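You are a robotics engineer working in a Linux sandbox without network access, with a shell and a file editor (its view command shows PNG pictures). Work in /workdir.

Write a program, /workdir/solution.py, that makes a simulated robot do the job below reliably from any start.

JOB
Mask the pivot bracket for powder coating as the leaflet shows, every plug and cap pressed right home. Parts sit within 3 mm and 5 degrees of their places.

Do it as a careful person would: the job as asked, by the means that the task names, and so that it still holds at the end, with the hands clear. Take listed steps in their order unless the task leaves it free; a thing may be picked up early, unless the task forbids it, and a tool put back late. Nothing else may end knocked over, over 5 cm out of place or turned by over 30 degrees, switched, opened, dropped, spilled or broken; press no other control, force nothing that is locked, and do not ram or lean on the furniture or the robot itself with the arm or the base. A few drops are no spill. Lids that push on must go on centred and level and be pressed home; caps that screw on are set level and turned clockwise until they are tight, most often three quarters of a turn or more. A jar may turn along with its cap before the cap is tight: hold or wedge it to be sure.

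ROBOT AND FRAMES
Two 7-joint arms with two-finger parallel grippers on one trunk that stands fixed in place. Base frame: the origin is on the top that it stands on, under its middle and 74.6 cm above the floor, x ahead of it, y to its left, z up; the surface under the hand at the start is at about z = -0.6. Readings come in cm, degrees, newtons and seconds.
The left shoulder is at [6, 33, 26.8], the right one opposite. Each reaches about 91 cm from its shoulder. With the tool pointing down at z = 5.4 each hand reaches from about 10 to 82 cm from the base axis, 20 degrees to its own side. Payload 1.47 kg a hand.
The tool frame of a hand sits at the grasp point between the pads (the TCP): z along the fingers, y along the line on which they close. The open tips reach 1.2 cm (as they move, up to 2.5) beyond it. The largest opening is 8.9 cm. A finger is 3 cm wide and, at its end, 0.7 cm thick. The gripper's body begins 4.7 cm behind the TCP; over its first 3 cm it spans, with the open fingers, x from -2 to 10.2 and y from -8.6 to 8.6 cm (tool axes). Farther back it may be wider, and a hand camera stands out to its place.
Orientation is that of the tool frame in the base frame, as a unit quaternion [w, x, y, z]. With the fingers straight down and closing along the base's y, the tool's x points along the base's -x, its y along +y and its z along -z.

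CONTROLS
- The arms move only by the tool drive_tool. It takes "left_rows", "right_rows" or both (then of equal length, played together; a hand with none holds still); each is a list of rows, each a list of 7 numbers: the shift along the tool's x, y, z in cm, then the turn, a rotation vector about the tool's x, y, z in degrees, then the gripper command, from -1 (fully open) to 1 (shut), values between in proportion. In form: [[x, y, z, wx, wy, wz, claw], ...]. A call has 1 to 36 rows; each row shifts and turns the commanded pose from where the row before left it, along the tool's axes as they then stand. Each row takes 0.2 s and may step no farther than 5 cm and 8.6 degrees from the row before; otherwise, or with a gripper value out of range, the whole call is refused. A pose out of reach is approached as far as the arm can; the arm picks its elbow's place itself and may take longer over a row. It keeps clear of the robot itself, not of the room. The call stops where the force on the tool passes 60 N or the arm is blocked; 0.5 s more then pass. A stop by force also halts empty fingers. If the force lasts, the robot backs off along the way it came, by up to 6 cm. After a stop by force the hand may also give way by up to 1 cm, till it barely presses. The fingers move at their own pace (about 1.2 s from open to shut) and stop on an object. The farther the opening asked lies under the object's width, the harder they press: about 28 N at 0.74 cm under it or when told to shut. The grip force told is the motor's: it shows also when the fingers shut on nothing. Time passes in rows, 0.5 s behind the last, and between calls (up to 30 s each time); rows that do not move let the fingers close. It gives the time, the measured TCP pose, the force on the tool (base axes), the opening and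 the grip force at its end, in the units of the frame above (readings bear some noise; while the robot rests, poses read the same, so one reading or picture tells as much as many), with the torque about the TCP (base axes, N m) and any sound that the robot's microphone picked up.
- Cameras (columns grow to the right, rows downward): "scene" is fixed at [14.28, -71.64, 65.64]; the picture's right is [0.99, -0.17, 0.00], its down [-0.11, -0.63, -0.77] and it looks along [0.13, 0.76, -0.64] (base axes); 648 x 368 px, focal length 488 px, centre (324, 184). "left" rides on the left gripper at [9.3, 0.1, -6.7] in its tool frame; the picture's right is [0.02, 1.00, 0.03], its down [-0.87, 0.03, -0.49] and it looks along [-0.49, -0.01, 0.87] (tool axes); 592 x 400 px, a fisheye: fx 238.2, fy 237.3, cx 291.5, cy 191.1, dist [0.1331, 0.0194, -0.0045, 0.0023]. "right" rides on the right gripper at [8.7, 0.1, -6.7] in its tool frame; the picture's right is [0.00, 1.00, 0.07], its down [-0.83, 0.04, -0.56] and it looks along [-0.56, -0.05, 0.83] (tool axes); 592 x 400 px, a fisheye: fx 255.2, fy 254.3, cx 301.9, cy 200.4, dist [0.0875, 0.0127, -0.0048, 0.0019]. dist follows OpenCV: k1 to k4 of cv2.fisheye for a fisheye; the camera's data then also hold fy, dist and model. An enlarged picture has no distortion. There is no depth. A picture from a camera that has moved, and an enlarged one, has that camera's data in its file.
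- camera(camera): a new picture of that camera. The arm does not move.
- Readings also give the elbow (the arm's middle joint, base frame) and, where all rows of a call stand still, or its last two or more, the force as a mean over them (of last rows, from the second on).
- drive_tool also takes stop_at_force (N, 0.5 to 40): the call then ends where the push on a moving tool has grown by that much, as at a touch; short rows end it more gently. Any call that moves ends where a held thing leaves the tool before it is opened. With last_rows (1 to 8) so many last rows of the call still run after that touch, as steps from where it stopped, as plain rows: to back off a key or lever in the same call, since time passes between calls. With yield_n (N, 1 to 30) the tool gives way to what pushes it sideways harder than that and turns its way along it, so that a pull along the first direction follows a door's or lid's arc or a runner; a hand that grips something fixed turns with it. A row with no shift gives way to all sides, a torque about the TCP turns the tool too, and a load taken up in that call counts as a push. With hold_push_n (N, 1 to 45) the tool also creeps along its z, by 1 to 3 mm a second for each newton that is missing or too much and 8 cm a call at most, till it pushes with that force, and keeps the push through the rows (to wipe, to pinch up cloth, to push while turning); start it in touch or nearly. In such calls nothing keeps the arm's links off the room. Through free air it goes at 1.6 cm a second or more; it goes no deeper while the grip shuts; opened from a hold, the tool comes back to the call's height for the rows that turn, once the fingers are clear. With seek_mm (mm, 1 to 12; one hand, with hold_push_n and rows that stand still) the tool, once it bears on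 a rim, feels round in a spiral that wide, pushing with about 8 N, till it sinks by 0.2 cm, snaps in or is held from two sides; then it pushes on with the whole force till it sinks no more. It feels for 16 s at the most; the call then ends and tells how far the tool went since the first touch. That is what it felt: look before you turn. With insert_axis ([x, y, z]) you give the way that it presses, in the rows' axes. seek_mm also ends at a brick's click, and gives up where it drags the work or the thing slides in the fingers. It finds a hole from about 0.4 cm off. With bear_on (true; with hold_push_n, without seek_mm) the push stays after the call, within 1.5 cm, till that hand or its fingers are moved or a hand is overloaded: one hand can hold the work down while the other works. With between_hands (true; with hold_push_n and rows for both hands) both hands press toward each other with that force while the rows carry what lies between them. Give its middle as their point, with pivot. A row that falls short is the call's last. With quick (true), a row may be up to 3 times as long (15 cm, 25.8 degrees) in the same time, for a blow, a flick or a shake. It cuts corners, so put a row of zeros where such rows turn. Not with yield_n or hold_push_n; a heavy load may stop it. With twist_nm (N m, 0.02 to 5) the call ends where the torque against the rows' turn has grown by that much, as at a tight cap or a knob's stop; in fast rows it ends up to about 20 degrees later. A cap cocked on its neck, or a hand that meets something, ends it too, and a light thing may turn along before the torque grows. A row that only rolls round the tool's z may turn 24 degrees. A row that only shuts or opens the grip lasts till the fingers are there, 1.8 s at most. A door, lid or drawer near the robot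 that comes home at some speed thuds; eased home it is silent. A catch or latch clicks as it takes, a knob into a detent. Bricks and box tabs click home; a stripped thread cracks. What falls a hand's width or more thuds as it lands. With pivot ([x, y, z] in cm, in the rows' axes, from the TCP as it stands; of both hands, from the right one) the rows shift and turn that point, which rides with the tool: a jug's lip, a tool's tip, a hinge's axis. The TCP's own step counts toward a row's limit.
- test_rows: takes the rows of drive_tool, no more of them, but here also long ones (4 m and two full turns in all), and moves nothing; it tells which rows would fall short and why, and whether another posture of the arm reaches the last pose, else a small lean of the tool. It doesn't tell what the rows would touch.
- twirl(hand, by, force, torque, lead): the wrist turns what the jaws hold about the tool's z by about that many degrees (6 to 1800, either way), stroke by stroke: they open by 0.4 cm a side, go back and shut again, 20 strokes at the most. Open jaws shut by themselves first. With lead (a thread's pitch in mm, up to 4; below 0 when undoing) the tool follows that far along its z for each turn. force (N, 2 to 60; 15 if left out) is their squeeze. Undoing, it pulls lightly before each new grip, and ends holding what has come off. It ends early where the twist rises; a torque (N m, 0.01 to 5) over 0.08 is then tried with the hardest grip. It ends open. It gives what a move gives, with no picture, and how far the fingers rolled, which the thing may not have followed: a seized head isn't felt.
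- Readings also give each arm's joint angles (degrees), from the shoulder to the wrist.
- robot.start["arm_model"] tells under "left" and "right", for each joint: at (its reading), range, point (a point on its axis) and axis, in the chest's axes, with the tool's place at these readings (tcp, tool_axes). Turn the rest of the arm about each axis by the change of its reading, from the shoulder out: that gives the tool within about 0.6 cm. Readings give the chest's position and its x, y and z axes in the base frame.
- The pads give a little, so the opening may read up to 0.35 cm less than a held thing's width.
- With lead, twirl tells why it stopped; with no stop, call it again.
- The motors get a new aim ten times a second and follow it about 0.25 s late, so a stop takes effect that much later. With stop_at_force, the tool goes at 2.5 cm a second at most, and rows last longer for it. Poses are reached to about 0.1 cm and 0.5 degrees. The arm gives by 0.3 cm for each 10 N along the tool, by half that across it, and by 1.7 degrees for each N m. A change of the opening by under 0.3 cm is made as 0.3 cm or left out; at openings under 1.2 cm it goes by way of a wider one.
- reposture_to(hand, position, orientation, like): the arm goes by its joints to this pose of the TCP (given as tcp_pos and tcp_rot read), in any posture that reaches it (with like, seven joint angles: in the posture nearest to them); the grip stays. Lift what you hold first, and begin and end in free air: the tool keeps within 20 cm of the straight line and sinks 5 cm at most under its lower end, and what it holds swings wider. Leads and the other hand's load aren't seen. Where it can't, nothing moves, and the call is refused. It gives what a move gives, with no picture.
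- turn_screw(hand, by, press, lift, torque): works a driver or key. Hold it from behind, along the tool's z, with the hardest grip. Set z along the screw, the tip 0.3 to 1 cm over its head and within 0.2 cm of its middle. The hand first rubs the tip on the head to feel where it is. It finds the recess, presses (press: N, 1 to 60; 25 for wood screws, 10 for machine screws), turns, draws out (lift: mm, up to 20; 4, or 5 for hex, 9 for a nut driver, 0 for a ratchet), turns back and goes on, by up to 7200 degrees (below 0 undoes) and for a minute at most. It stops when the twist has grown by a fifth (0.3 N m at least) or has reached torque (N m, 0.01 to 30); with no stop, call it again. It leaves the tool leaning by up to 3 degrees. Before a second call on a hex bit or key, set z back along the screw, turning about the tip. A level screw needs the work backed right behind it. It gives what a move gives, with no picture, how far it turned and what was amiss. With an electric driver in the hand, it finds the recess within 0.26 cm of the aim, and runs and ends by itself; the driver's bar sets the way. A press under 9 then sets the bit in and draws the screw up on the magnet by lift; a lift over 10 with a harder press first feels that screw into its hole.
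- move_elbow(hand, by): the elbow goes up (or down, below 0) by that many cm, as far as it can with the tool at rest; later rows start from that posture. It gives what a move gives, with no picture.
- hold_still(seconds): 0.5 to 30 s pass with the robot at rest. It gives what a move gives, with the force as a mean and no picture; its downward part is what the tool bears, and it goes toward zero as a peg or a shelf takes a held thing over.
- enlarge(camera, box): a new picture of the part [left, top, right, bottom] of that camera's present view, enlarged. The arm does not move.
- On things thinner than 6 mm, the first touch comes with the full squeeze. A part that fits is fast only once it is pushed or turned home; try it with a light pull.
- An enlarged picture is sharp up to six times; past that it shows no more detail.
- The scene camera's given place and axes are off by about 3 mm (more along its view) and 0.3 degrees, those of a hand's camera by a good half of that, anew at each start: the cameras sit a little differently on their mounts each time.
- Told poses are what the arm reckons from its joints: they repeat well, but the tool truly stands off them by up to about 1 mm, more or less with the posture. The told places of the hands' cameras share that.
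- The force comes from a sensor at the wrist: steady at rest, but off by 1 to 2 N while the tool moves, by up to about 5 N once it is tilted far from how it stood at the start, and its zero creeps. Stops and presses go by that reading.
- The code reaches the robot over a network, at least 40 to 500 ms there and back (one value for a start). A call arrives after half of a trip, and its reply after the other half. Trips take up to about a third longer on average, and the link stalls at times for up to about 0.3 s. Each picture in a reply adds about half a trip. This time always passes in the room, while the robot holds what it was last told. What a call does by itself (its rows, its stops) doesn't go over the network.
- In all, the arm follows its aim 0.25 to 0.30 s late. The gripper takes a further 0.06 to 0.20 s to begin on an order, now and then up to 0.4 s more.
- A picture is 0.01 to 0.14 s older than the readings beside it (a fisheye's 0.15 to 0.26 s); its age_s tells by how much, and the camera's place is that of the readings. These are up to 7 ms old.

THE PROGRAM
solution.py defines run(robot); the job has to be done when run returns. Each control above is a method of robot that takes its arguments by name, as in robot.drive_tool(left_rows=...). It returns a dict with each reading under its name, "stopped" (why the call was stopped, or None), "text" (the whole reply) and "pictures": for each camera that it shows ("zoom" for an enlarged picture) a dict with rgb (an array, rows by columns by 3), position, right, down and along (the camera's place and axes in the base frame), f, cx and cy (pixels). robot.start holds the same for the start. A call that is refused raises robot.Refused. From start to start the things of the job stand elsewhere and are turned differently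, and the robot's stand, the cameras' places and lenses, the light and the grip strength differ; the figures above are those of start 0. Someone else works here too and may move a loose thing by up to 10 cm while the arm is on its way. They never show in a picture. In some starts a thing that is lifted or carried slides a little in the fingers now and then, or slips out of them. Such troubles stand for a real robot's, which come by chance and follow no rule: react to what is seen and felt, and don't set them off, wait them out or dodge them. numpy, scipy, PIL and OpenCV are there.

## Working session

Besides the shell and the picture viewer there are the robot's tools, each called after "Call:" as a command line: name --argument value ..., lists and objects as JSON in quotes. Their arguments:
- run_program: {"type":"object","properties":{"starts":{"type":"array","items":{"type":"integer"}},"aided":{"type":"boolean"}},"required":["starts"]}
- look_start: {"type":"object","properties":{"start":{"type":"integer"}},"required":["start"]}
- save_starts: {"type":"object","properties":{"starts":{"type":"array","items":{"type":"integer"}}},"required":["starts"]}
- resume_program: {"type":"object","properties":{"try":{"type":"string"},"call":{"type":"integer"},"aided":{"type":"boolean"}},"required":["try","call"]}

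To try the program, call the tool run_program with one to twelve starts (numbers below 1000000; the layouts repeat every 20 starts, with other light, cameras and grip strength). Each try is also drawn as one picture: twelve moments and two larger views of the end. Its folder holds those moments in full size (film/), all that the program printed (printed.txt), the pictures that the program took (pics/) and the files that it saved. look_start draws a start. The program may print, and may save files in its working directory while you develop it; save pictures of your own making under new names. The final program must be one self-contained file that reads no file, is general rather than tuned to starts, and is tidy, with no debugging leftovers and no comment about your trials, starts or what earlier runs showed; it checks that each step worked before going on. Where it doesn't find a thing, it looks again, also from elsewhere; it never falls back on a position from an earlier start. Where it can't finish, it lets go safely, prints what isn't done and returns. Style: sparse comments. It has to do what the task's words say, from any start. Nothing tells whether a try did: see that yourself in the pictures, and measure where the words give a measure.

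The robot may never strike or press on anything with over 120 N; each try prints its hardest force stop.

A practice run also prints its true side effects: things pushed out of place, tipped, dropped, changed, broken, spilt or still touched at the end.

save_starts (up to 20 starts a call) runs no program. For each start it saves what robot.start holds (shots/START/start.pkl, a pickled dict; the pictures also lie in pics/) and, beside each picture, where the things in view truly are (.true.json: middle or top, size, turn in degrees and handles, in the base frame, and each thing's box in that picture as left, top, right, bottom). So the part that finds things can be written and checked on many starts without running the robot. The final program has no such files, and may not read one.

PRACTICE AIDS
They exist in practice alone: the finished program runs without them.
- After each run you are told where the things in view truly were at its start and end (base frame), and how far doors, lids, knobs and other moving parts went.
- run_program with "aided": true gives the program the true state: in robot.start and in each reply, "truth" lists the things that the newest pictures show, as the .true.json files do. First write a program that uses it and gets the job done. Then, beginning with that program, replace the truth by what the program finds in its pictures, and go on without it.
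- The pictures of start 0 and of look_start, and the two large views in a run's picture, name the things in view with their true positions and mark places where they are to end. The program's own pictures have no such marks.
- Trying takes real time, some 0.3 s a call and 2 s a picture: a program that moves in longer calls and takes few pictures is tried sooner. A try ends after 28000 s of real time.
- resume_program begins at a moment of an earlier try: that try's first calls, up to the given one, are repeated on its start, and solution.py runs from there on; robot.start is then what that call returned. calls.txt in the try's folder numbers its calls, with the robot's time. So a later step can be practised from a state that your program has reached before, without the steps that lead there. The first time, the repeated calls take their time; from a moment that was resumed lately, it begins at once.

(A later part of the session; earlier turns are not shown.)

```bash
cd /workdir && cat src/e_plan.py
```

```text
HOVER = 1.2


def skin(low, high, spacing):
    """Points on the faces of a box."""
    axes = [np.linspace(a, b, int((b - a) / spacing) + 2) for a, b in zip(low, high)]
    points = np.stack(np.meshgrid(*axes), -1).reshape(-1, 3)
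    return points[((points == low) | (points == high)).any(1)]


class Hand:
    """Points on the fingers, as they sweep from an opening to a width, and on the hand behind them."""

    def __init__(self, width, opening):
        def rim(half, tip, sides):
            corners = [(-half, 0, -1.5), (-half, 0, tip), (half, 0, tip), (half, 0, -1.5)]
            return [np.r_[joined(outline(corners, 0.4))[0], corners] + k * y * Y for y in sides for k in (1, -1)]

        self.width, self.opening, out = width, opening, opening / 2
        self.fingers = np.vstack(rim(PAD, TIP, np.linspace(width / 2, out + 0.6, 3)) + rim(0.8, 1.75, [out + 1.3]))
        self.body = np.vstack([skin((-1.6, -out - 1.9, -3), (1.6, out + 1.9, -1.3), 1.5),
                               skin((-1.6, -out - 5, -6), (1.6, out + 5, -3.6), 2.5),
                               skin((-2.6, -5, -9), (3.2, 5, -4.7), 2.5), skin((-4, -5, -28), (4, 5, -9), 4.5),
                               skin((-5.7, -2.5, -12), (-3, 2.5, -8), 3), skin((7.5, -1.4, -7), (10.4, 1.4, -5.3), 2),
                               skin((3, -1.4, -11), (11.6, 1.4, -7.3), 2)])

    def risk(self, bench, tcps, axes, skip=None):
        """The cost of coming near things at each of some TCP places; infinite where it would touch."""
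        grounds, others = bench.grounds(), bench.obstacles(skip)
        tips = tcps[:, None] + self.fingers @ axes.T
        room = np.minimum(clearance(tips + 0.45 * Z, grounds), clearance(tips, others))
        room[clearance(tips, grounds) < 0.04] = 0
        free = room > 0.1
        if free.any():
            room[free] = np.minimum(room[free], clearance(tcps[free, None] + self.body @ axes.T, grounds + others) - 0.6)
        return np.where(room > 0.1, 6 * np.maximum(1 - room / 0.55, 0) ** 2, np.inf)


def side_grips(part, yaw, tilt):
    """TCP places, as shifts along the yaw and upward, at which the pads take a part's barrel; and their costs."""
    kind, axes = part.kind, tool_axes(yaw, tilt)
    lowest = (np.array([[PAD, 0, TIP], [-PAD, 0, TIP]]) @ axes.T)[:, 2].min()
    heights = np.arange(0.06, 3.2, 0.15) - lowest - kind.reach(part.axis, -Z)
    shifts = np.stack(np.meshgrid(np.arange(-4, 4.01, 0.2), heights), -1).reshape(-1, 2)
    axis = part.axis @ axes
    back = (part.at(0) - part.centre - shifts @ [level(yaw), Z]) @ axes

    def depth(offsets):
        points = back[:, None] + offsets
        return np.minimum(PAD - np.abs(points[..., 0]), TIP - points[..., 2])

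    barrel = depth(np.linspace(0.2, kind.held, 40)[:, None] * axis) - 0.05
    contact = (barrel > 0).mean(1) * (kind.held - 0.2)
    chord = np.linspace(-1, 1, 15)[:, None] * np.sqrt(kind.widest ** 2 - kind.radius ** 2) * np.cross(Y, axis)
    cover = PAD * abs(axis[0]) + TIP * axis[2] - back @ axis
    cost = (4 * np.maximum(1.5 - contact, 0) ** 2 + np.maximum(1.0 - barrel.max(1), 0)
            + 2 * np.maximum(cover - 2 * kind.half + (0.9 if kind.is_plug else 0), 0) + 0.02 * np.abs(back[:, 0]))
    good = np.flatnonzero((contact > 0.7) & (barrel.max(1) > 0.2) & (depth(kind.held * axis + chord).max(1) < -0.12))
    good = good[np.argsort(cost[good])]
    return shifts[good], cost[good]


def end_grips(part, yaw, tilt):
    """Likewise for taking a lying part by its two ends."""
    axes = tool_axes(yaw, tilt)
    lowest = (np.array([[PAD, 0, TIP], [-PAD, 0, TIP]]) @ axes.T)[:, 2].min()
    shifts = np.c_[np.arange(-3, 3.01, 0.2), np.full(31, 0.06 - lowest - part.kind.reach(part.axis, -Z))]
    middle = -(shifts @ [level(yaw), Z]) @ axes
    depth = np.minimum(PAD - np.abs(middle[:, 0]), TIP - middle[:, 2])
    cost = 2 * np.maximum(0.8 - depth, 0) + 0.1 * np.abs(middle[:, 0])
    good = np.flatnonzero(depth > 0.3)
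    good = good[np.argsort(cost[good])]
    return shifts[good], cost[good]


def lean_of(held):
    """The angle of a held part's axis from the fingers' direction toward the camera side."""
    return float(np.degrees(np.arctan2(held.axis[0], held.axis[2])))


def by_ends(held):
    return abs(held.axis[1]) > 0.7


def attitudes(held, axis):
    """The yaws and tilts at which a held part points along an axis."""
    if by_ends(held):
        found = [(heading(axis) + 90 * np.sign(held.axis[1]), tilt) for tilt in (0, -15, 15, -30)] * int(abs(axis[2]) < 0.5)
    elif abs(axis[2]) > 0.97:
        found = [(yaw, -lean_of(held)) for yaw in range(0, 360, 15)]
    else:
        found = [(heading(axis), between(axis, -Z) - lean_of(held)), (heading(axis) + 180, -between(axis, -Z) - lean_of(held))]
    return [(yaw, tilt) for yaw, tilt in found if -47 < tilt < 66]


def tilt_cost(tilt):
    return (tilt / 55) ** 2 if tilt > 0 else (tilt / 36) ** 2 + (tilt / 44) ** 8


class Planner:
    """Chooses how an arm takes a part and how it sets it on a seat or lays it down."""

    def __init__(self, arm, bench):
        self.arm, self.bench, self.known = arm, bench, {}

    def route(self, tcp, yaw, tilt):
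        """The lowest way to a pose that clears everything, with room for a part in the fingers."""
        hand = Hand(0, max(self.arm.opening, 3))
        points = np.vstack([hand.fingers[::6], hand.body, skin((-3.5, -1.5, 2), (3.5, 1.5, 4.3), 1.5)])
        solids = self.bench.grounds() + self.bench.obstacles()
        best = None
        for over in self.bench.table + np.array([11, 14, 17, 20, 26, 34]):
            poses = self.arm.route(tcp, yaw, tilt, over)
            crossing = self.arm.path(poses[:-1], 2, 10)[len(self.arm.path(poses[:1], 2, 10)) - 1:]
            room = min(clearance(p[:3] + points @ tool_axes(*p[3:]).T, solids) for p in crossing)
            if best is None or room > best[0] + 0.1:
                best = room, poses
            if room > 1.5:
                break
        return best[1]

    def reaches(self, tcp, yaw, tilt):
        key = tuple(np.rint(np.r_[tcp / 2, wrap(yaw), tilt]))
            yaw = self.arm.unwound(tcp, yaw)
            self.known[key] = self.arm.posture(tcp, yaw, tilt)[1] > 4 and self.arm.can(self.route(tcp, yaw, tilt))

    def seat_goals(self, kind):
        frame = self.bench.bracket
        return [(0.7 * seat.rank + 0.5 * seat.misses, seat.part(frame, seat.entry), seat)
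                for seat in self.bench.seats if seat.kind is kind and not seat.filled]

    def free_goals(self, part, away_from=None):
        """Poses on the bare table from which a part is easy to take again."""
        bench, arm, kind = self.bench, self.arm, part.kind
        spots = np.array([(x, y, bench.table + 0.5) for x in range(16, 56, 2) for y in range(-52, 53, 2)], float)
        solids = bench.grounds()[1:] + bench.obstacles(part)
        solids += [] if away_from is None else [rod(away_from - 9 * Z, Z, 9, 2)]
        room = np.min([solid(spots) for solid in solids], 0)
        reach = np.linalg.norm((spots - arm.shoulder)[:, :2], axis=1)
        cost = np.abs(reach - 40) / 8 + np.linalg.norm(spots - part.centre, axis=1) / 40 + np.maximum(8 - room, 0) / 2
        hand, goals, used = Hand(0, 6), [], []
        for k in np.argsort(cost):
            spot = spots[k] - 0.5 * Z
            if len(used) == 3 or room[k] < 4 or any(np.linalg.norm(spot - u) < 8 for u in used):
                continue
            for aside in (0, 40, -40, 80, -80):
                yaw = arm.bearing(spot) + aside
                again = (spot + 4 * Z, yaw + 100, 0) if kind is BLUE and not part.upright else (spot + 3.5 * Z - 2 * level(yaw), yaw, 55)
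                if hand.risk(bench, again[0][None], tool_axes(*again[1:]), part)[0] > 0 or arm.posture(*again)[1] < 8:
                    continue
                used += [] if used and used[-1] is spot else [spot]
                lying = turn(Z * (yaw - 80 * (kind is BLUE))) @ turn(-Y * kind.rests[0]) @ X
                poses = [({BLUE: 0, GREEN: 6}.get(kind, 2), lying)] + [(0, -Z)] * (kind is not RED)
                poses += [(0.5, unit(0.3 * level(yaw + flip) - Z)) for flip in (0, 180) if kind is GREEN]
                for extra, axis in poses:
                    goals.append((extra + 0.2 * cost[k] + abs(aside) / 200, Part(kind, spot + (kind.reach(axis, -Z) + 0.1) * Z, axis), None))
        return goals

    def placing(self, held, goals, bound=np.inf, part=None):
        """The cheapest (cost, seat, pose) that brings a held part to one of the goals, if any."""
        width = 2 * (held.kind.half if by_ends(held) else held.kind.radius)
        hand, best = Hand(width, width + 0.7), None
        liked = self.bench.bracket.yaw - self.arm.sign * 130
        options = [(cost + tilt_cost(tilt) + 0.3 * (wrap(yaw - liked) / 90) ** 2 * (seat is not None), yaw, tilt, goal, seat)
                   for cost, goal, seat in goals for yaw, tilt in attitudes(held, goal.axis)]
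        for cost, yaw, tilt, goal, seat in sorted(options, key=lambda o: o[0]):
            if cost >= bound:
                break
            axes = tool_axes(yaw, tilt)
            tcp = goal.nose - axes @ held.nose
            cost += hand.risk(self.bench, tcp[None], axes, seat or part)[0]
            if cost < bound and seat and not goal.upright:
                cost += hand.risk(self.bench, tcp[None] - (HOVER + seat.entry) * goal.axis, axes, seat)[0]
            if cost < bound and self.reaches(tcp, yaw, tilt):
                bound, best = cost, (cost, seat, (tcp, yaw, tilt))
        return best

    def picks(self, part, goals):
        """The hand's attitudes for taking a part, each with its own cost and the least of placing it."""
        if part.upright:
            ways = [(yaw, side_grips) for yaw in range(0, 360, 15)]
        else:
            ways = [(heading(part.axis) + k * 90, end_grips if k % 2 else side_grips) for k in range(4)]
        for yaw, grips in ways:
            aside = wrap(yaw - self.arm.bearing(part.centre)) * self.arm.sign
            for tilt in (-40, -35, -30, -20, -10, 0, 10, 20, 30, 45, 50, 55, 60):
                held = part.in_tool(part.centre, tool_axes(yaw, tilt))
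                later = [cost + tilt_cost(t) for cost, goal, _ in goals for _, t in attitudes(held, goal.axis)[:2]]
                if later:
                    cost = tilt_cost(tilt) + 0.15 * ((aside + 70) / 90) ** 2 + 1.0 * (grips is end_grips)
                    yield cost, min(later), yaw, tilt, grips

    def plan(self, part, goals, bound):
        """The cheapest (cost, hand, pose) for taking a part to one of the goals, if any is under a bound."""
        best, hopeless = None, set()
        for own, later, yaw, tilt, grips in sorted(self.picks(part, goals), key=lambda p: p[0] + p[1]):
            if own + later >= bound:
                break
            shifts, costs = grips(part, yaw, tilt)
            keep = np.flatnonzero(own + later + costs < bound)[:80]
            if not len(keep):
                continue
            axes, tcps = tool_axes(yaw, tilt), part.centre + shifts[keep] @ [level(yaw), Z]
            if self.arm.posture(tcps[0], self.arm.unwound(tcps[0], yaw), tilt)[1] < 4:
                continue
            width = 2 * (part.kind.half if grips is end_grips else part.kind.radius)
            options = []
            for play, extra in ((0.9, 0), (0.5, 0.8)):
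                if not options or min(o[0] for o in options) > own + costs[0] + extra:
                    hand = Hand(width, width + play)
                    totals = own + extra + costs[keep] + hand.risk(self.bench, tcps, axes, part)
                    options += [(total, hand, tcp) for total, tcp in zip(totals, tcps)]
            for cost, hand, tcp in sorted(options, key=lambda o: o[0])[:4]:
                held = part.in_tool(tcp, axes)
                key = tuple(np.round(np.r_[held.centre, held.axis], 1))
                if cost + later >= bound or key in hopeless or not self.reaches(tcp, yaw, tilt):
                    continue
                placed = self.placing(held, goals, bound - cost, part)
                if placed:
                    best = cost + placed[0], hand, (tcp, yaw, tilt)
                    bound = best[0] - 0.15
                else:
                    hopeless.add(key)
        return best
```

```bash
cd /workdir && cat src/f_job.py
```

```text
TOUCH_FORCE = 5
ENTRY_FORCE = 17
HOME_FORCE = 50
NUDGES = [(0, 0), (0, 0), (0.17, 0), (-0.17, 0), (0, 0.15), (0, -0.15), (0.34, 0), (-0.34, 0)]


class Job:
    def __init__(self, robot):
        self.robot = robot
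        self.arms = [Arm(robot, 'left'), Arm(robot, 'right')]
        self.bench = self.held = None
        self.frames, self.palettes = {}, {}
        self.troubles, self.laid = [], []

    @staticmethod
    def rest_pose(arm):
        return arm.viewpoint(np.array([32, 35 * arm.sign, 0]), -100 * arm.sign, 20, 42)

    def rest(self):
        arm = self.arm
        direct = arm.route(*self.rest_pose(arm), 30)
        out = arm.shoulder * [1, 1, 0] + 30 * level(arm.bearing(arm.aim)) + 20 * Z
        if not arm.can(direct):
            arm.move(arm.route(out, arm.yaw, 0, 11))
        arm.move(arm.route(*self.rest_pose(arm), 30))
        arm.unwind()

    def use(self, arm):
        if arm is not self.arm:
            self.rest()
        self.arm = arm
        if self.bench:
            self.bench.bracket = self.frames.get(arm, self.bench.bracket)

    def go(self, tcp, yaw, tilt):
        route = Planner(self.arm, self.bench).route(tcp, yaw, tilt)
        if not self.arm.can(route):
            self.rest()
            route = Planner(self.arm, self.bench).route(tcp, yaw, tilt)
            if not self.arm.can(route):
                raise Miss('a pose is out of reach')
        self.arm.move(route)

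    def overview(self, y, yaw):
        """A whole picture and two enlarged ones from high over a strip of the bench."""
        arm = self.arm
        arm.set_opening(WIDE_OPEN)
        arm.move(arm.route(*arm.viewpoint(np.array([32, y * arm.sign, 0]), -yaw * arm.sign, 20, 42), 30))
        return arm, arm.snapshot(), [arm.zoom(np.array([x, (y + 1) * arm.sign, 0]), 19) for x in (17, 45)]

    def calibrate_hand(self, frame):
        """Finds the bracket in this arm's own reckoning, by sight and by a touch on its wall."""
        arm, views, middle = self.arm, [], frame.world([0, 0, 3])
        arm.set_opening(0)
        for yaw, tilt in ((20, 30), (90, 10), (160, -25), (160, 5)):
            arm.move(arm.route(*arm.viewpoint(middle, frame.yaw - arm.sign * yaw, tilt, 27), 20))
            views.append(arm.zoom(middle, 14))
        frame, _, agree = calibrate(views, frame)
        if agree < 0.5:
            raise Miss('the bracket is not seen clearly')
        top = frame.world([5.2, 0, 6 + TIP])
        arm.move(arm.route(top + 1.2 * Z, frame.yaw - arm.sign * 160, 0, 16))
        if not arm.feel(top - Z):
            raise Miss('the bracket is not where it was seen')
        self.frames[arm], arm.mount, _ = calibrate(views, frame, arm.tcp[2] - 6 - TIP)

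    def find_bracket(self, round_):
        shots = []
        for arm in self.arms:
            self.arm = arm
            self.rest()
        for arm in self.arms:
            self.use(arm)
            shots += [self.overview(35, 100), self.overview(10, 110 + 15 * round_)]
            frame, score = search_bracket([whole for _, whole, _ in shots])
            if score < 0.6 or round_:
                shots.append(self.overview(-4, 140))
                frame, score = search_bracket([whole for _, whole, _ in shots])
            self.calibrate_hand(frame)
        self.bench = Bench(self.frames[self.arm], [np.array([0.0, 0, -1])] + [a.shoulder * [1, 1, 0] - Z for a in self.arms])
        for arm in self.arms:
            self.palettes[arm] = Palette([tile for owner, _, tiles in shots if owner is arm for tile in tiles], self.bench)
        self.take_stock(shots)

    def take_stock(self, shots):
        bench = self.bench
        for arm, whole, tiles in shots:
            for view in [whole] + tiles:
                view.correct(arm.mount)
        wholes, palettes = [s[1] for s in shots], [self.palettes[s[0]] for s in shots]
        bench.find_furniture(wholes)
        bench.find_board(PLUG_BOARD, wholes, palettes, [(8, 60), (-56, 56), (0, 81)])
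        bench.find_board(PEG_BOARD, wholes, palettes, [(8, 60), (-56, 56), (0, 171)])
        seen = [part for arm, _, tiles in shots for tile in tiles for part in find_parts(tile, self.palettes[arm], bench)]
        bench.parts = []
        self.note(seen, 1.3)

    def survey(self, round_):
        """Looks over the whole bench, from other sides each round."""
        shots = []
        for arm in sorted(self.arms, key=lambda a: a is not self.arm):
            self.use(arm)
            shots += [self.overview(y, yaw) for y, yaw in (((40, 100), (10, 110)), ((42, -40), (20, 60), (-4, 140)))[round_ % 2]]
        self.take_stock(shots)

    def note(self, parts, apart):
        """Adds parts to the loose ones, unless they are known already."""
        bench = self.bench
        for part in sorted(parts, key=lambda p: -p.score):
            known = bench.parts + [seat.part(bench.bracket) for seat in bench.seats if seat.filled]
            if all(np.linalg.norm((part.centre - other.centre)[:2]) > apart for other in known):
                bench.parts.append(part)

    def look_closely(self, spot):
        """Places the parts and boards round a spot from two viewpoints."""
        arm, bench, palette = self.arm, self.bench, self.palettes[self.arm]
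        arm.set_opening(3)
        hand, views = Hand(0, 3), []
        for _ in range(2):
            planner, poses = Planner(arm, bench), []
            for aside in range(-150, 151, 30):
                for tilt in (25, 10, -5, -20, 50):
                    yaw = arm.bearing(spot) + aside
                    sight = tool_axes(yaw, tilt - 25)[:, 2]
                    if not views or between(sight, spot - views[0].eye) > 22:
                        cost = abs(yaw - arm.yaw) / 90 + abs(aside * arm.sign + 60) / 200 + abs(tilt - 15) / 25 - 0.5 * (tilt == 25)
                        poses.append((cost, arm.viewpoint(spot, yaw, tilt, 25)))
            pose = next((p for _, p in sorted(poses, key=lambda p: p[0])
                         if hand.risk(bench, p[0][None], tool_axes(*p[1:]))[0] == 0 and planner.reaches(*p)), None)
            if pose is None:
                raise Miss('there is no viewpoint')
            self.go(*pose)
            views.append(arm.zoom(spot, 12))
        for half, frame in list(bench.boards.items()):
            (x, y, _), yaw = frame.origin, frame.yaw
            if (np.abs(frame.local(spot)[:2]) - half).max() < 3:
                if not bench.find_board(half, views, [palette] * 2, [(x - 1.5, x + 1.5), (y - 1.5, y + 1.5), (yaw - 9, yaw + 9)]):
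                    bench.find_board(half, views + [arm.snapshot()], [palette] * 3, [(x - 12, x + 12), (y - 12, y + 12), (0, 171)])
        found = []
        for view, other in (views, views[::-1]):
            for part in find_parts(view, palette, bench):
                if any(np.linalg.norm(view.project(part.centre) - view.project(p.centre)) < 0.6 * view.pixels_per_cm(p.centre) for p in found):
                    continue
                if other.shows(part.centre):
                    part = settle_pose(part.options, [view, other], [palette.strength(v, part.kind) for v in (view, other)])
                else:
                    part.score = 0.41
                if part.score > 0.4:
                    found.append(part)
        bench.parts = [p for p in bench.parts if not all(v.shows(p.centre + 2 * np.r_[np.eye(3), -np.eye(3)]).all() for v in views)
                       and np.linalg.norm(p.centre - spot) > 3
                       and all(np.linalg.norm((p.centre - q.centre)[:2]) > 1.2 for q in found)]
        self.note(found, 1.0)

    def pick(self, part, hand, pose):
        arm, (tcp, yaw, tilt) = self.arm, pose
        arm.set_opening(hand.opening)
        self.go(tcp + 5 * Z, yaw, tilt)
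        view = arm.zoom(part.centre, 3.5)
        seen = refine(part, [view], [self.palettes[arm].strength(view, part.kind)], at_rest(part, 0.005, 0.1), WIDE_SEARCH)
        if seen.score < 0.45 or np.linalg.norm(seen.centre - part.centre) > 0.5 or between(seen.axis, part.axis) > 12:
            raise Miss('the part has moved')
        swing = 0 if part.upright else wrap(heading(seen.axis) - heading(part.axis))
        tcp = seen.centre + turn(Z * swing) @ (tcp - part.centre)
        arm.move([(tcp + 3.8 * Z, arm.yaw + swing, tilt)])
        if arm.feel(tcp + 2 * Z) or (arm.feel(tcp) and arm.tcp[2] > tcp[2] + 0.25):
            raise Miss('the fingers met something')
        held = seen.in_tool(arm.tcp, arm.axes)
        arm.grip(hand.width - (0.45 if by_ends(held) or part.kind is YELLOW else 0.9 if part.kind.is_plug else 0.6))
        if not arm.holding or not -0.55 < arm.opening - hand.width < 0.3:
            arm.grip(hand.opening)
            raise Miss('the grip missed')
        self.held = held.posed(held.centre * [1, 0, 1], held.axis * ([1, 1, 1] if by_ends(held) else [1, 0, 1]))
        self.bench.parts.remove(part)
        arm.shift(2.5 * Z, 0.5)
        if not by_ends(held):
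            lifted = self.see_held(arm.zoom(seen.centre + 2.5 * Z, 5), self.held.axis)
            if lifted.score > 0.45 and np.linalg.norm(lifted.nose - self.held.nose) > 0.7:
                self.held = lifted
                raise Miss('the part has slid in the fingers')

    def see_held(self, view, taken_axis):
        """The held part in the tool's frame as a picture shows it, even if it has slid down."""
        arm, kind = self.arm, self.held.kind
        image = self.palettes[arm].purity(view, kind)
        if not kind.is_plug:
            view = view.squashed(np.clip(arm.opening / 2 / kind.radius, 0.5, 1))

        def fit(drop, lean):
            guess = self.held.carried(arm.tcp - drop * Z, arm.axes)
            sight = unit(guess.centre - view.eye)

            def priors(centre, axis):
                slide = centre - guess.centre
                return np.r_[slide / 0.3, slide @ sight / 0.02, (axis @ arm.axes - taken_axis) / np.radians([lean, 0.3, lean])]

            return refine(guess, [view], [image], priors, WIDE_SEARCH).in_tool(arm.tcp, arm.axes)

        part = fit(0, 2.5 if kind.is_plug else 1)
        if part.score < 0.5 or np.linalg.norm(part.centre - self.held.centre) > 0.3:
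            slid = max((fit(drop, 6) for drop in np.arange(0, 2.5, 0.4)), key=lambda p: p.score)
            if slid.score > part.score + 0.15:
                return slid
        return part

    def inspect(self, taken_axis):
        """Sees the held part and the bracket in one picture; gives the bracket's frame and the line of sight."""
        arm, frame = self.arm, self.bench.bracket
        guess = self.held.carried(arm.tcp, arm.axes)
        view = arm.zoom(guess.nose, 6)
        part = self.see_held(view, taken_axis)
        if not arm.holding or part.score < 0.3:
            raise Miss('the part has slipped')
        self.held = part
        shift, _ = fit_bracket([view], lambda x: Frame(frame.origin + x, frame.yaw),
                               lambda x: np.append(x / 0.06, x @ guess.axis / 0.04), np.zeros(3), (0.35, 0.2, 0.1, 0.07))
        return Frame(frame.origin + shift, frame.yaw), unit(guess.centre - view.eye)

    def approach(self):
        """Brings the held part in front of a free seat and gives that seat."""
        for _ in range(2):
            planner = Planner(self.arm, self.bench)
            placed = planner.placing(self.held, planner.seat_goals(self.held.kind))
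            if placed:
                _, seat, (tcp, yaw, tilt) = placed
                self.go(tcp - (HOVER + seat.entry) * seat.part(self.bench.bracket).axis, yaw, tilt)
                return seat
            self.rest()
        raise Miss('no seat can be reached with this grip')

    def insert(self):
        """Starts the held part on a free seat and lets go of it; gives the seat and its frame."""
        arm, taken, kind = self.arm, self.held, self.held.kind
        seat, planned, nudges = self.approach(), taken, list(NUDGES)
        for _ in range(len(NUDGES) + 3):
            frame, sight = self.inspect(taken.axis)
            way = seat.part(frame).axis
            if np.linalg.norm(self.held.centre - taken.centre) > 0.9 or between(self.held.axis, taken.axis) > 15:
                raise Miss('the part has slid in the fingers')
            if between(arm.axes @ self.held.axis, way) > 4 or np.linalg.norm(self.held.nose - planned.nose) > 0.5:
                seat, planned = self.approach(), self.held
                continue
            hover, bias, snaps = (arm.aim, arm.yaw, arm.tilt), arm.force, arm.snaps
            nudge = np.dot(nudges.pop(0), [unit(np.cross(arm.axes[:, 1], way)), arm.axes[:, 1]])
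            goal = seat.part(frame, seat.entry).nose - arm.axes @ self.held.nose + nudge
            short = arm.push(goal, way, TOUCH_FORCE, bias)
            if short < seat.entry - 0.08 or not kind.is_plug:
                short = arm.push(goal, way, ENTRY_FORCE, bias)
            if short < (0.3 if kind.is_plug else 0.5):
                home = goal + (seat.stroke - seat.entry) * way
                hand = Hand(2 * kind.radius, 2 * kind.radius + 0.7)
                if kind is BLUE and arm.snaps == snaps and np.isfinite(hand.risk(self.bench, home[None], arm.axes, seat)[0]):
                    arm.push(arm.tcp + way * ((home - arm.tcp) @ way + 0.25), way, HOME_FORCE - 4, bias)
                arm.relax()
                arm.grip(hand.opening)
                self.held, seat.filled, seat.snapped = None, True, arm.snaps > snaps
                arm.shift(-0.3 * way, 0.5)
                return seat, frame
            if sight @ way > 0.4 and not kind.is_plug:
                # The touch tells what one picture can't: how far from the camera the cap is held.
                self.held.centre += sight @ arm.axes * np.clip((short - seat.entry) / (sight @ way), -0.25, 0.25)
            arm.relax()
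            arm.move([hover], 0.5)
            if not nudges:
                break
        seat.misses += 1
        raise Miss('the part does not go on')

    def seated(self, seat, frame):
        """Whether a part is seen on a seat from where the hand is."""
        view = self.arm.zoom(seat.part(frame).centre, 4)
        image, mouth = self.palettes[self.arm].purity(view, seat.kind), seat.part(frame, 0).nose
        for depth in np.arange(seat.stroke, 0, -0.5):
            guess = seat.part(frame, depth)
            guess = Part(seat.kind, guess.centre, guess.axis, sunk=seat.kind.is_plug)

            def priors(centre, axis):
                return np.r_[np.cross(centre - mouth, axis) / 0.03, (axis - guess.axis) / np.radians(3), centre - guess.centre]

            part = refine(guess, [view], [image], priors)
            if part.score > 0.45 and between(part.axis, guess.axis) < 25:
                return True
        return False

    def press(self, seat, frame):
        """Presses a started part home with the shut fingers and feels how far it stands out."""
        arm, bench = self.arm, self.bench
        home = seat.part(frame)
        way, hand = home.axis, Hand(0, 0)
        seat.presses += 1
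        if home.upright:
            goal = home.at(0) + TIP * Z
            yaws = sorted(arm.bearing(goal) + np.arange(-150, 151, 15), key=lambda yaw: abs(wrap(yaw - frame.yaw + arm.sign * 130)))
            yaw = min(yaws, key=lambda yaw: hand.risk(bench, goal[None], tool_axes(yaw, 0), seat)[0])
        else:
            goal, yaw = home.at(0) + 1.2 * Z - (PAD - 0.1) * way, frame.yaw + 180
        start = goal - (seat.stroke + 0.3) * way
        over = start + (2 if home.upright else 4) * Z
        self.go(over, yaw, 0)
        if arm.opening < 1.9:
            arm.grip(3)
        if not seat.snapped and not self.seated(seat, frame):
            arm.set_opening(3)
            self.go(*arm.viewpoint(home.centre, frame.yaw - arm.sign * 150, 0, 25))
            if not self.seated(seat, frame):
                seat.empty()
                raise Miss('the part is not on its seat')
            self.go(over, yaw, 0)
        arm.grip(0)
        arm.move([(start, arm.yaw, 0)], 1)
        bias, snaps = arm.force, arm.snaps
        if not arm.feel(goal + 0.45 * way):
            seat.empty()
            raise Miss('the part is not on its seat')
        if not seat.snapped or (goal - arm.tcp) @ way > 0.3:
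            arm.push(goal + 0.5 * way, way, HOME_FORCE, bias)
        arm.push(goal + 0.5 * way, way, 12, bias)
        proud = (goal - arm.tcp) @ way
        arm.relax()
        arm.move([(start, arm.yaw, 0)], 1)
        seat.snapped |= arm.snaps > snaps
        seat.pressed = proud < 0.3 if seat.snapped else proud < 0.1 and seat.presses > 1
        if not seat.pressed:
            raise Miss('the part stands %.1f mm proud' % (10 * proud))

    def lay_down(self, away_from=None):
        arm = self.arm
        for _ in range(2):
            planner = Planner(arm, self.bench)
            placed = planner.placing(self.held, planner.free_goals(self.held.carried(arm.tcp, arm.axes), away_from))
            if placed:
                tcp, yaw, tilt = placed[2]
                self.go(tcp + 3 * Z, yaw, tilt)
                return self.let_go(tcp - 0.4 * Z)
            self.rest()
        raise Miss('there is no room to lay the part down')

    def let_go(self, lowest):
        """Lowers the held part till it touches and opens the fingers."""
        arm = self.arm
        arm.feel(lowest)
        arm.relax()
        arm.grip(arm.opening + 1.4)
        self.bench.parts.append(self.held.carried(arm.tcp, arm.axes))
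        self.laid.append(self.bench.parts[-1].centre)
        self.held = None
        arm.shift(4 * Z, 1)

    def trouble_at(self, spot, arm=None):
        return sum(np.linalg.norm(spot - where) < 2.5 and arm in (None, who) for where, who in self.troubles)

    def fit_one(self, rough):
        """Takes the part seen at about this place to its seat, or else to a better place."""
        bench, kind, spot = self.bench, rough.kind, rough.centre
        reach = {arm: np.linalg.norm(spot - arm.shoulder) for arm in self.arms}
        self.use(min(self.arms, key=lambda a: (reach[a] > 72, reach[a] - 8 * (a is self.arm) + 25 * self.trouble_at(spot, a))))
        self.troubles.append((spot, self.arm))
        if abs(self.arm.joints[2]) > 75:
            self.rest()
        self.look_closely(spot)
        near = [p for p in bench.parts if p.kind is kind and np.linalg.norm(p.centre - spot) < 6]
        if not near:
            raise Miss('the part is no longer there')
        part = min(near, key=lambda p: np.linalg.norm(p.centre - spot))
        planner = Planner(self.arm, bench)
        direct = planner.plan(part, planner.seat_goals(kind), 12)
        moved_before = any(np.linalg.norm(part.centre - place) < 4 for place in self.laid)
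        if not direct or (direct[0] > 7 and not moved_before):
            in_the_way = sorted(bench.parts, key=lambda p: np.linalg.norm(p.centre - part.centre))
            for other in in_the_way[:1 if direct else 3]:
                if np.linalg.norm(other.centre - part.centre) < 6:
                    detour = planner.plan(other, planner.free_goals(other, part.centre), direct[0] - 1 if direct else 18)
                    if detour:
                        self.pick(other, *detour[1:])
                        return self.lay_down(part.centre)
        if not direct:
            raise Miss('the part cannot be taken from here')
        self.pick(part, *direct[1:])
        self.press(*self.insert())

    def recover(self):
        """Takes the load off the hand, lifts it and lays down what it still holds."""
        arm = self.arm
        for tries_left in (2, 1, 0):
            arm.relax()
            arm.follow([(arm.aim + 4 * Z, arm.yaw, arm.tilt)], 1)
            if self.held and not arm.holding:
                self.bench.parts.append(self.held.posed(np.append(arm.tcp[:2], self.bench.table + 1), X))
                self.held = None
            if not self.held:
                return
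            with contextlib.suppress(Miss):
                if tries_left:
                    self.lay_down()
                else:
                    self.let_go(np.append(arm.tcp[:2], self.bench.table))

    def attempt(self, step, *arguments):
        """Does a step and tells whether it worked."""
        try:
            step(*arguments)
            return True
        except (Miss, self.robot.Refused):
            self.recover()
            return False

    def fit_all(self, kind):
        bench, surveys = self.bench, 0
        seats = [seat for seat in bench.seats if seat.kind is kind]
        for _ in range(14 + 4 * len(seats)):
            started = [seat for seat in seats if seat.filled and not seat.pressed and seat.presses < 4]
            loose = [part for part in bench.parts if part.kind is kind and self.trouble_at(part.centre) < 5]
            if started:
                self.attempt(self.press, started[0], bench.bracket)
            elif all(seat.filled for seat in seats) or (not loose and surveys > 3):
                return
            elif loose:
                part = min(loose, key=lambda p: self.trouble_at(p.centre) - 0.5 * p.upright - p.centre[0] / 200)
                if self.attempt(self.fit_one, part):
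                    self.troubles.pop()
            else:
                self.attempt(self.survey, surveys)
                surveys += 1


def run(robot):
    job = Job(robot)
    if not any(job.attempt(job.find_bracket, round_) for round_ in range(3)):
        print('Not done: the bracket was not found.')
        return
    for kind in KINDS:
        job.fit_all(kind)
    job.attempt(job.rest)
    for seat in job.bench.seats:
        if not seat.pressed:
            print('Not done: a %s has no %s pressed home.' % (seat.name, seat.kind.name))
```

```bash
cd /workdir && cat dev/exp.py dev/sum.py dev/show.sh dev/pic.py dev/sub.py dev/mont.py; ls dev; ls runs | tail -20; ls runs/019_start8 | head -30
```

```text
import pickle,time,traceback,functools
np.set_printoptions(suppress=True,linewidth=250,precision=2)
_run=run
def run(robot):
    F=open('out.txt','w');G={'t':0,'job':None,'truth':{}}
    def P(*a): print('%4.0f'%G['t'],*a,file=F,flush=True)
    def fmt(x):
        if isinstance(x,Part): return f"<{x.kind.name} {x.centre} tilt {between(x.axis,-Z):.0f} h {heading(x.axis):.0f} s{x.score:.2f}>"
        if isinstance(x,Seat): return f"<{x.name} {x.local.centre[:2]}>"
        if isinstance(x,Frame): return f"<F {x.origin} {x.yaw:.1f}>"
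        if isinstance(x,Hand): return f"<H {x.width:.1f} {x.opening:.1f}>"
        if isinstance(x,Kind): return x.name
        if isinstance(x,(tuple,list)): return '('+' '.join(fmt(y) for y in x)+')'
        if isinstance(x,float): return '%.2f'%x
        return str(x)
    def tr(c,kind):
        T=[t for t in G.get('last',[]) if t['name']==kind.name.replace(' ',' masking ')]
        if not T: return ''
        t=min(T,key=lambda t:np.linalg.norm(t['centre']-c));return f"true-est {t['centre']-c} tilt {t['tilt']}"
    def hook(cls,name,after=None,before=None):
        f=getattr(cls,name)
        def g(self,*a,**k):
            if cls is Job: G['job']=self
            b=before(self,*a) if before else None;t0=time.process_time()
            try: r=f(self,*a,**k)
            except Miss as e:
                if not hasattr(e,'told'): e.told=1;P('MISS in',name,':',e,'|',self.arm.tcp,self.arm.yaw,self.arm.tilt,self.arm.joints,self.arm.opening,self.arm.squeeze,[f.name for f in traceback.extract_tb(e.__traceback__) if f.name!='g'])
                raise
            except robot.Refused as e:
                if not hasattr(e,'told'): e.told=1;P('MISS REFUSED',name,e)
                raise
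            if after: after(self,r,b,time.process_time()-t0,*a)
            return r
        setattr(cls,name,g)
    def rd(self,r,b,dt,reply):
        G['t']=reply['clock'];G['last']=reply.get('truth',[])
        h=[l for l in reply['text'].split('\n') if l.startswith('heard')]
        st=reply.get('stopped')
        if h or (st and 'as was asked' not in st): P('   !',h,(st or '')[:90],'F',self.force)
        j=G['job'];G['elbow']=min(G.get('elbow',99),reply[self.side+'_elbow'][2])
        if j and j.held is not None and self is j.arm:
            T=[t for t in G['last'] if t['name']==j.held.kind.name.replace(' ',' masking ')]
            if T:
                t=min(T,key=lambda t:np.linalg.norm(t['centre']-self.tcp));c=(t['centre']-self.tcp)@self.axes
                e=t['tilt']-between(self.axes@j.held.axis,-Z)
                if np.linalg.norm(c)<6 and ('h' not in G or np.linalg.norm(c-G['h'][0])>0.17 or abs(e-G['h'][1])>3):
                    if 'h' in G: self.squeeze>2 and P('     slid',c-G['h0'],'tilt err %.0f'%e,'F',self.force,self.opening,self.squeeze)
                    else: G['h0']=c
                    G['h']=c,e
        else: G.pop('h',None)
        if 'trace' in G: G['trace'].append((self.tcp,self.force))
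    hook(Arm,'read',rd)
    def pb(self,*a): G['trace']=[]
    def pa(self,r,b,dt,goal,way,force,bias):
        T=G.pop('trace');flat=np.eye(3)-np.outer(way,way)
        if T: P('  push',force,' '.join('%.2f/%.0f'%((goal-p)@way,-(f-bias)@way) for p,f in T if -(f-bias)@way>1.5 or p is T[-1][0]),'lat',(flat@(self.tcp-goal))@self.axes,'%.0fN'%np.linalg.norm(flat@(self.force-bias)))
    hook(Arm,'push',pa,pb)
    hook(Job,'calibrate_hand',lambda s,r,b,dt,f:P('cal',fmt(s.frames[s.arm]),s.arm.mount))
    hook(Job,'take_stock',lambda s,r,b,dt,f:P('stock',fmt(list(s.bench.boards.values())),fmt(s.bench.leaflet),fmt(s.bench.tub),[sum(p.kind is k for p in s.bench.parts) for k in KINDS],'%.0fs'%dt))
    hook(Job,'look_closely',lambda s,r,b,dt,spot:P(' looked',s.arm.side,[sum(p.kind is k for p in s.bench.parts) for k in KINDS],'%.0fs'%dt))
    hook(Planner,'plan',lambda s,r,b,dt,part,goals,bound:P(' plan','seat' if goals and goals[0][2] else 'free',fmt(part),tr(part.centre,part.kind),'->',fmt(r),'%.0fs'%dt))
    hook(Job,'pick',lambda s,r,b,dt,*a:P(' picked',s.held.centre,'lean %.0f'%lean_of(s.held),'w',s.arm.opening,s.arm.squeeze,tr(s.held.carried(s.arm.tcp,s.arm.axes).centre,s.held.kind)))
    hook(Job,'inspect',lambda s,r,b,dt,tk:P(' inspect <','yaw %.0f tilt %.0f'%(s.arm.yaw,s.arm.tilt),'dheld',s.held.centre-b.centre,'dlean %.1f s%.2f'%(lean_of(s.held)-lean_of(b),s.held.score),'dframe',(r[0].origin-s.bench.bracket.origin)@s.arm.axes,'w',s.arm.opening,s.arm.squeeze,tr(s.held.carried(s.arm.tcp,s.arm.axes).centre,s.held.kind)),lambda s,tk:s.held)
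    hook(Job,'seated',lambda s,r,b,dt,seat,f:P(' seated',r,tr(seat.part(f).centre,seat.kind)))
    hook(Job,'press',lambda s,r,b,dt,seat,f:P(' PRESSED',fmt(seat),tr(seat.part(f).centre,seat.kind)))
    hook(Job,'let_go',lambda s,r,b,dt,l:P(' laid',fmt(s.bench.parts[-1])))
    hook(Job,'insert');hook(Job,'lay_down');hook(Job,'find_bracket');hook(Job,'go');hook(Job,'rest');hook(Job,'survey',None,lambda s,n:P('SURVEY',n))
    hook(Job,'fit_one',None,lambda s,p:P('FIT',fmt(p)))
    hook(Arm,'zoom',lambda s,r,b,dt,*a:G.update(view=r))
    import types,sys
    M=sys.modules['sol']=types.ModuleType('sol')
    for c in (View,Frame,Kind,Part,Palette,Seat,Bench): c.__module__='sol';setattr(M,c.__name__,c)
    def dump(name,*a): pickle.dump(a,open('%s%04d.pkl'%(name,G['t']),'wb'))
    hook(Planner,'plan',lambda s,r,b,dt,part,goals,bound:r is None and not (goals and goals[0][2]) and dump('noplan',s.bench,part,s.arm.side))
    try: _run(robot)
    finally:
        j=G['job']
        if j and j.bench: P('END',sum(s.pressed for s in j.bench.seats),fmt(list(j.frames.values())),'cpu %.0f'%time.process_time(),'elbow',G['elbow'])
import sys,glob,re
for f in sorted(glob.glob('runs/%s_start*/out.txt'%sys.argv[1]),key=lambda f:int(re.search(r'start(\d+)',f)[1])):
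    L=open(f).read().split('\n');print('==',f)
    seq='';n=0
    for l in L:
        if ' FIT ' in l: seq+=' '+re.search(r'<(\w)',l)[1]
        elif ' inspect <' in l: seq+='i'
        elif ' laid' in l: seq+='L'
        elif 'PRESSED' in l: seq+='+'
        elif 'MISS' in l: seq+='!'
        elif 'SURVEY' in l: seq+=' S'
    print(seq)
    for l in L:
        if 'MISS' in l or 'END' in l or ('   !' in l and "['heard: snap']  F" not in l): print(re.sub(r'(\.\d\d)\d+',r'\1',l)[:int(sys.argv[2]) if len(sys.argv)>2 else 130])
#!/bin/bash
# show.sh run start t0 t1 [width]
awk -v a=$3 -v b=$4 '$1>=a&&$1<=b' /workdir/runs/$1_start$2/out.txt | sed -E 's/(\.[0-9]{2})[0-9]+/\1/g; s/ +/ /g; s/\[ /[/g; s/ \]/]/g; s/true-est/T/' | cut -c1-${5:-190}
# usage: pic.py rundir t0 t1 [t0 t1 ...] -> prints picture files taken in these time spans
import sys,os,re
d=sys.argv[1]; ts=list(map(float,sys.argv[2:]))
calls=[l.split() for l in open(d+'/calls.txt') if re.match(r'\d+ ',l)]
pc=[(float(c[1]),c[3]) for c in calls if c[3] in('enlarge','camera')]
files=sorted([f for f in os.listdir(d+'/pics') if f.endswith('.png') and not f.startswith('000')],key=lambda f:int(f.split('_')[0]))
pc=pc[len(pc)-len(files):]
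print(' '.join(d+'/pics/'+f for (t,k),f in zip(pc,files) if any(a<=t<=b for a,b in zip(ts[::2],ts[1::2]))))
def sub(f,a,b):
    s=open(f).read(); assert s.count(a)==1,(f,a,s.count(a)); open(f,'w').write(s.replace(a,b))
A,B,C,D,E,J=['src/'+n+'.py' for n in 'a_base b_scene c_parts d_bench e_plan f_job'.split()];EXP='dev/exp.py'
import sys, numpy as np
from PIL import Image
def mont(out, files, cols, flip=False, size=None):
    ims=[Image.open(f).convert('RGB') if isinstance(f,str) else Image.fromarray(f) for f in files]
    if flip: ims=[i.rotate(180) for i in ims]
    if size: ims=[i.resize((size,int(size*i.height/i.width)),Image.LANCZOS) for i in ims]
    w=max(i.width for i in ims);h=max(i.height for i in ims)
    rows=(len(ims)+cols-1)//cols
    M=Image.new('RGB',(w*cols,h*rows))
    for k,i in enumerate(ims): M.paste(i,((k%cols)*w,(k//cols)*h))
    M.save(out)
if __name__=='__main__':
    a=sys.argv[1:]
    flip='-f' in a
    size=[int(x[2:]) for x in a if x.startswith('-s')]
    a=[x for x in a if not x.startswith('-')]
    mont(a[0],a[2:],int(a[1]),flip,size[0] if size else None)
a.png
b.png
base0.py
cache.pkl
exp.py
exp_press.py
geom.py
ins.py
kin.py
lib.py
m_left_0.png
m_left_12.png
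m_left_18.png
m_left_6.png
m_right_0.png
m_right_12.png
m_right_18.png
m_right_6.png
m_scene_0.png
m_scene_12.png
m_scene_18.png
m_scene_6.png
mont.py
o1.txt
o2.txt
pic.py
res.pkl
show.sh
sub.py
sum.py
t1.py
t10.py
t11.py
t12.py
t13.py
t14.py
t2.py
t3.py
t4.py
t5.py
t6.py
t7.py
t8.py
t9.py
tri.py
util.py
015_start0
015_start2
015_start4
015_start7
016_start0
017_start0
017_start1
017_start2
017_start3
017_start5
017_start6
018_start7
019_start10
019_start11
019_start12
019_start13
019_start3
019_start5
019_start8
019_start9
calls.txt
film
film.png
out.txt
pics
printed.txt
solution.py
```

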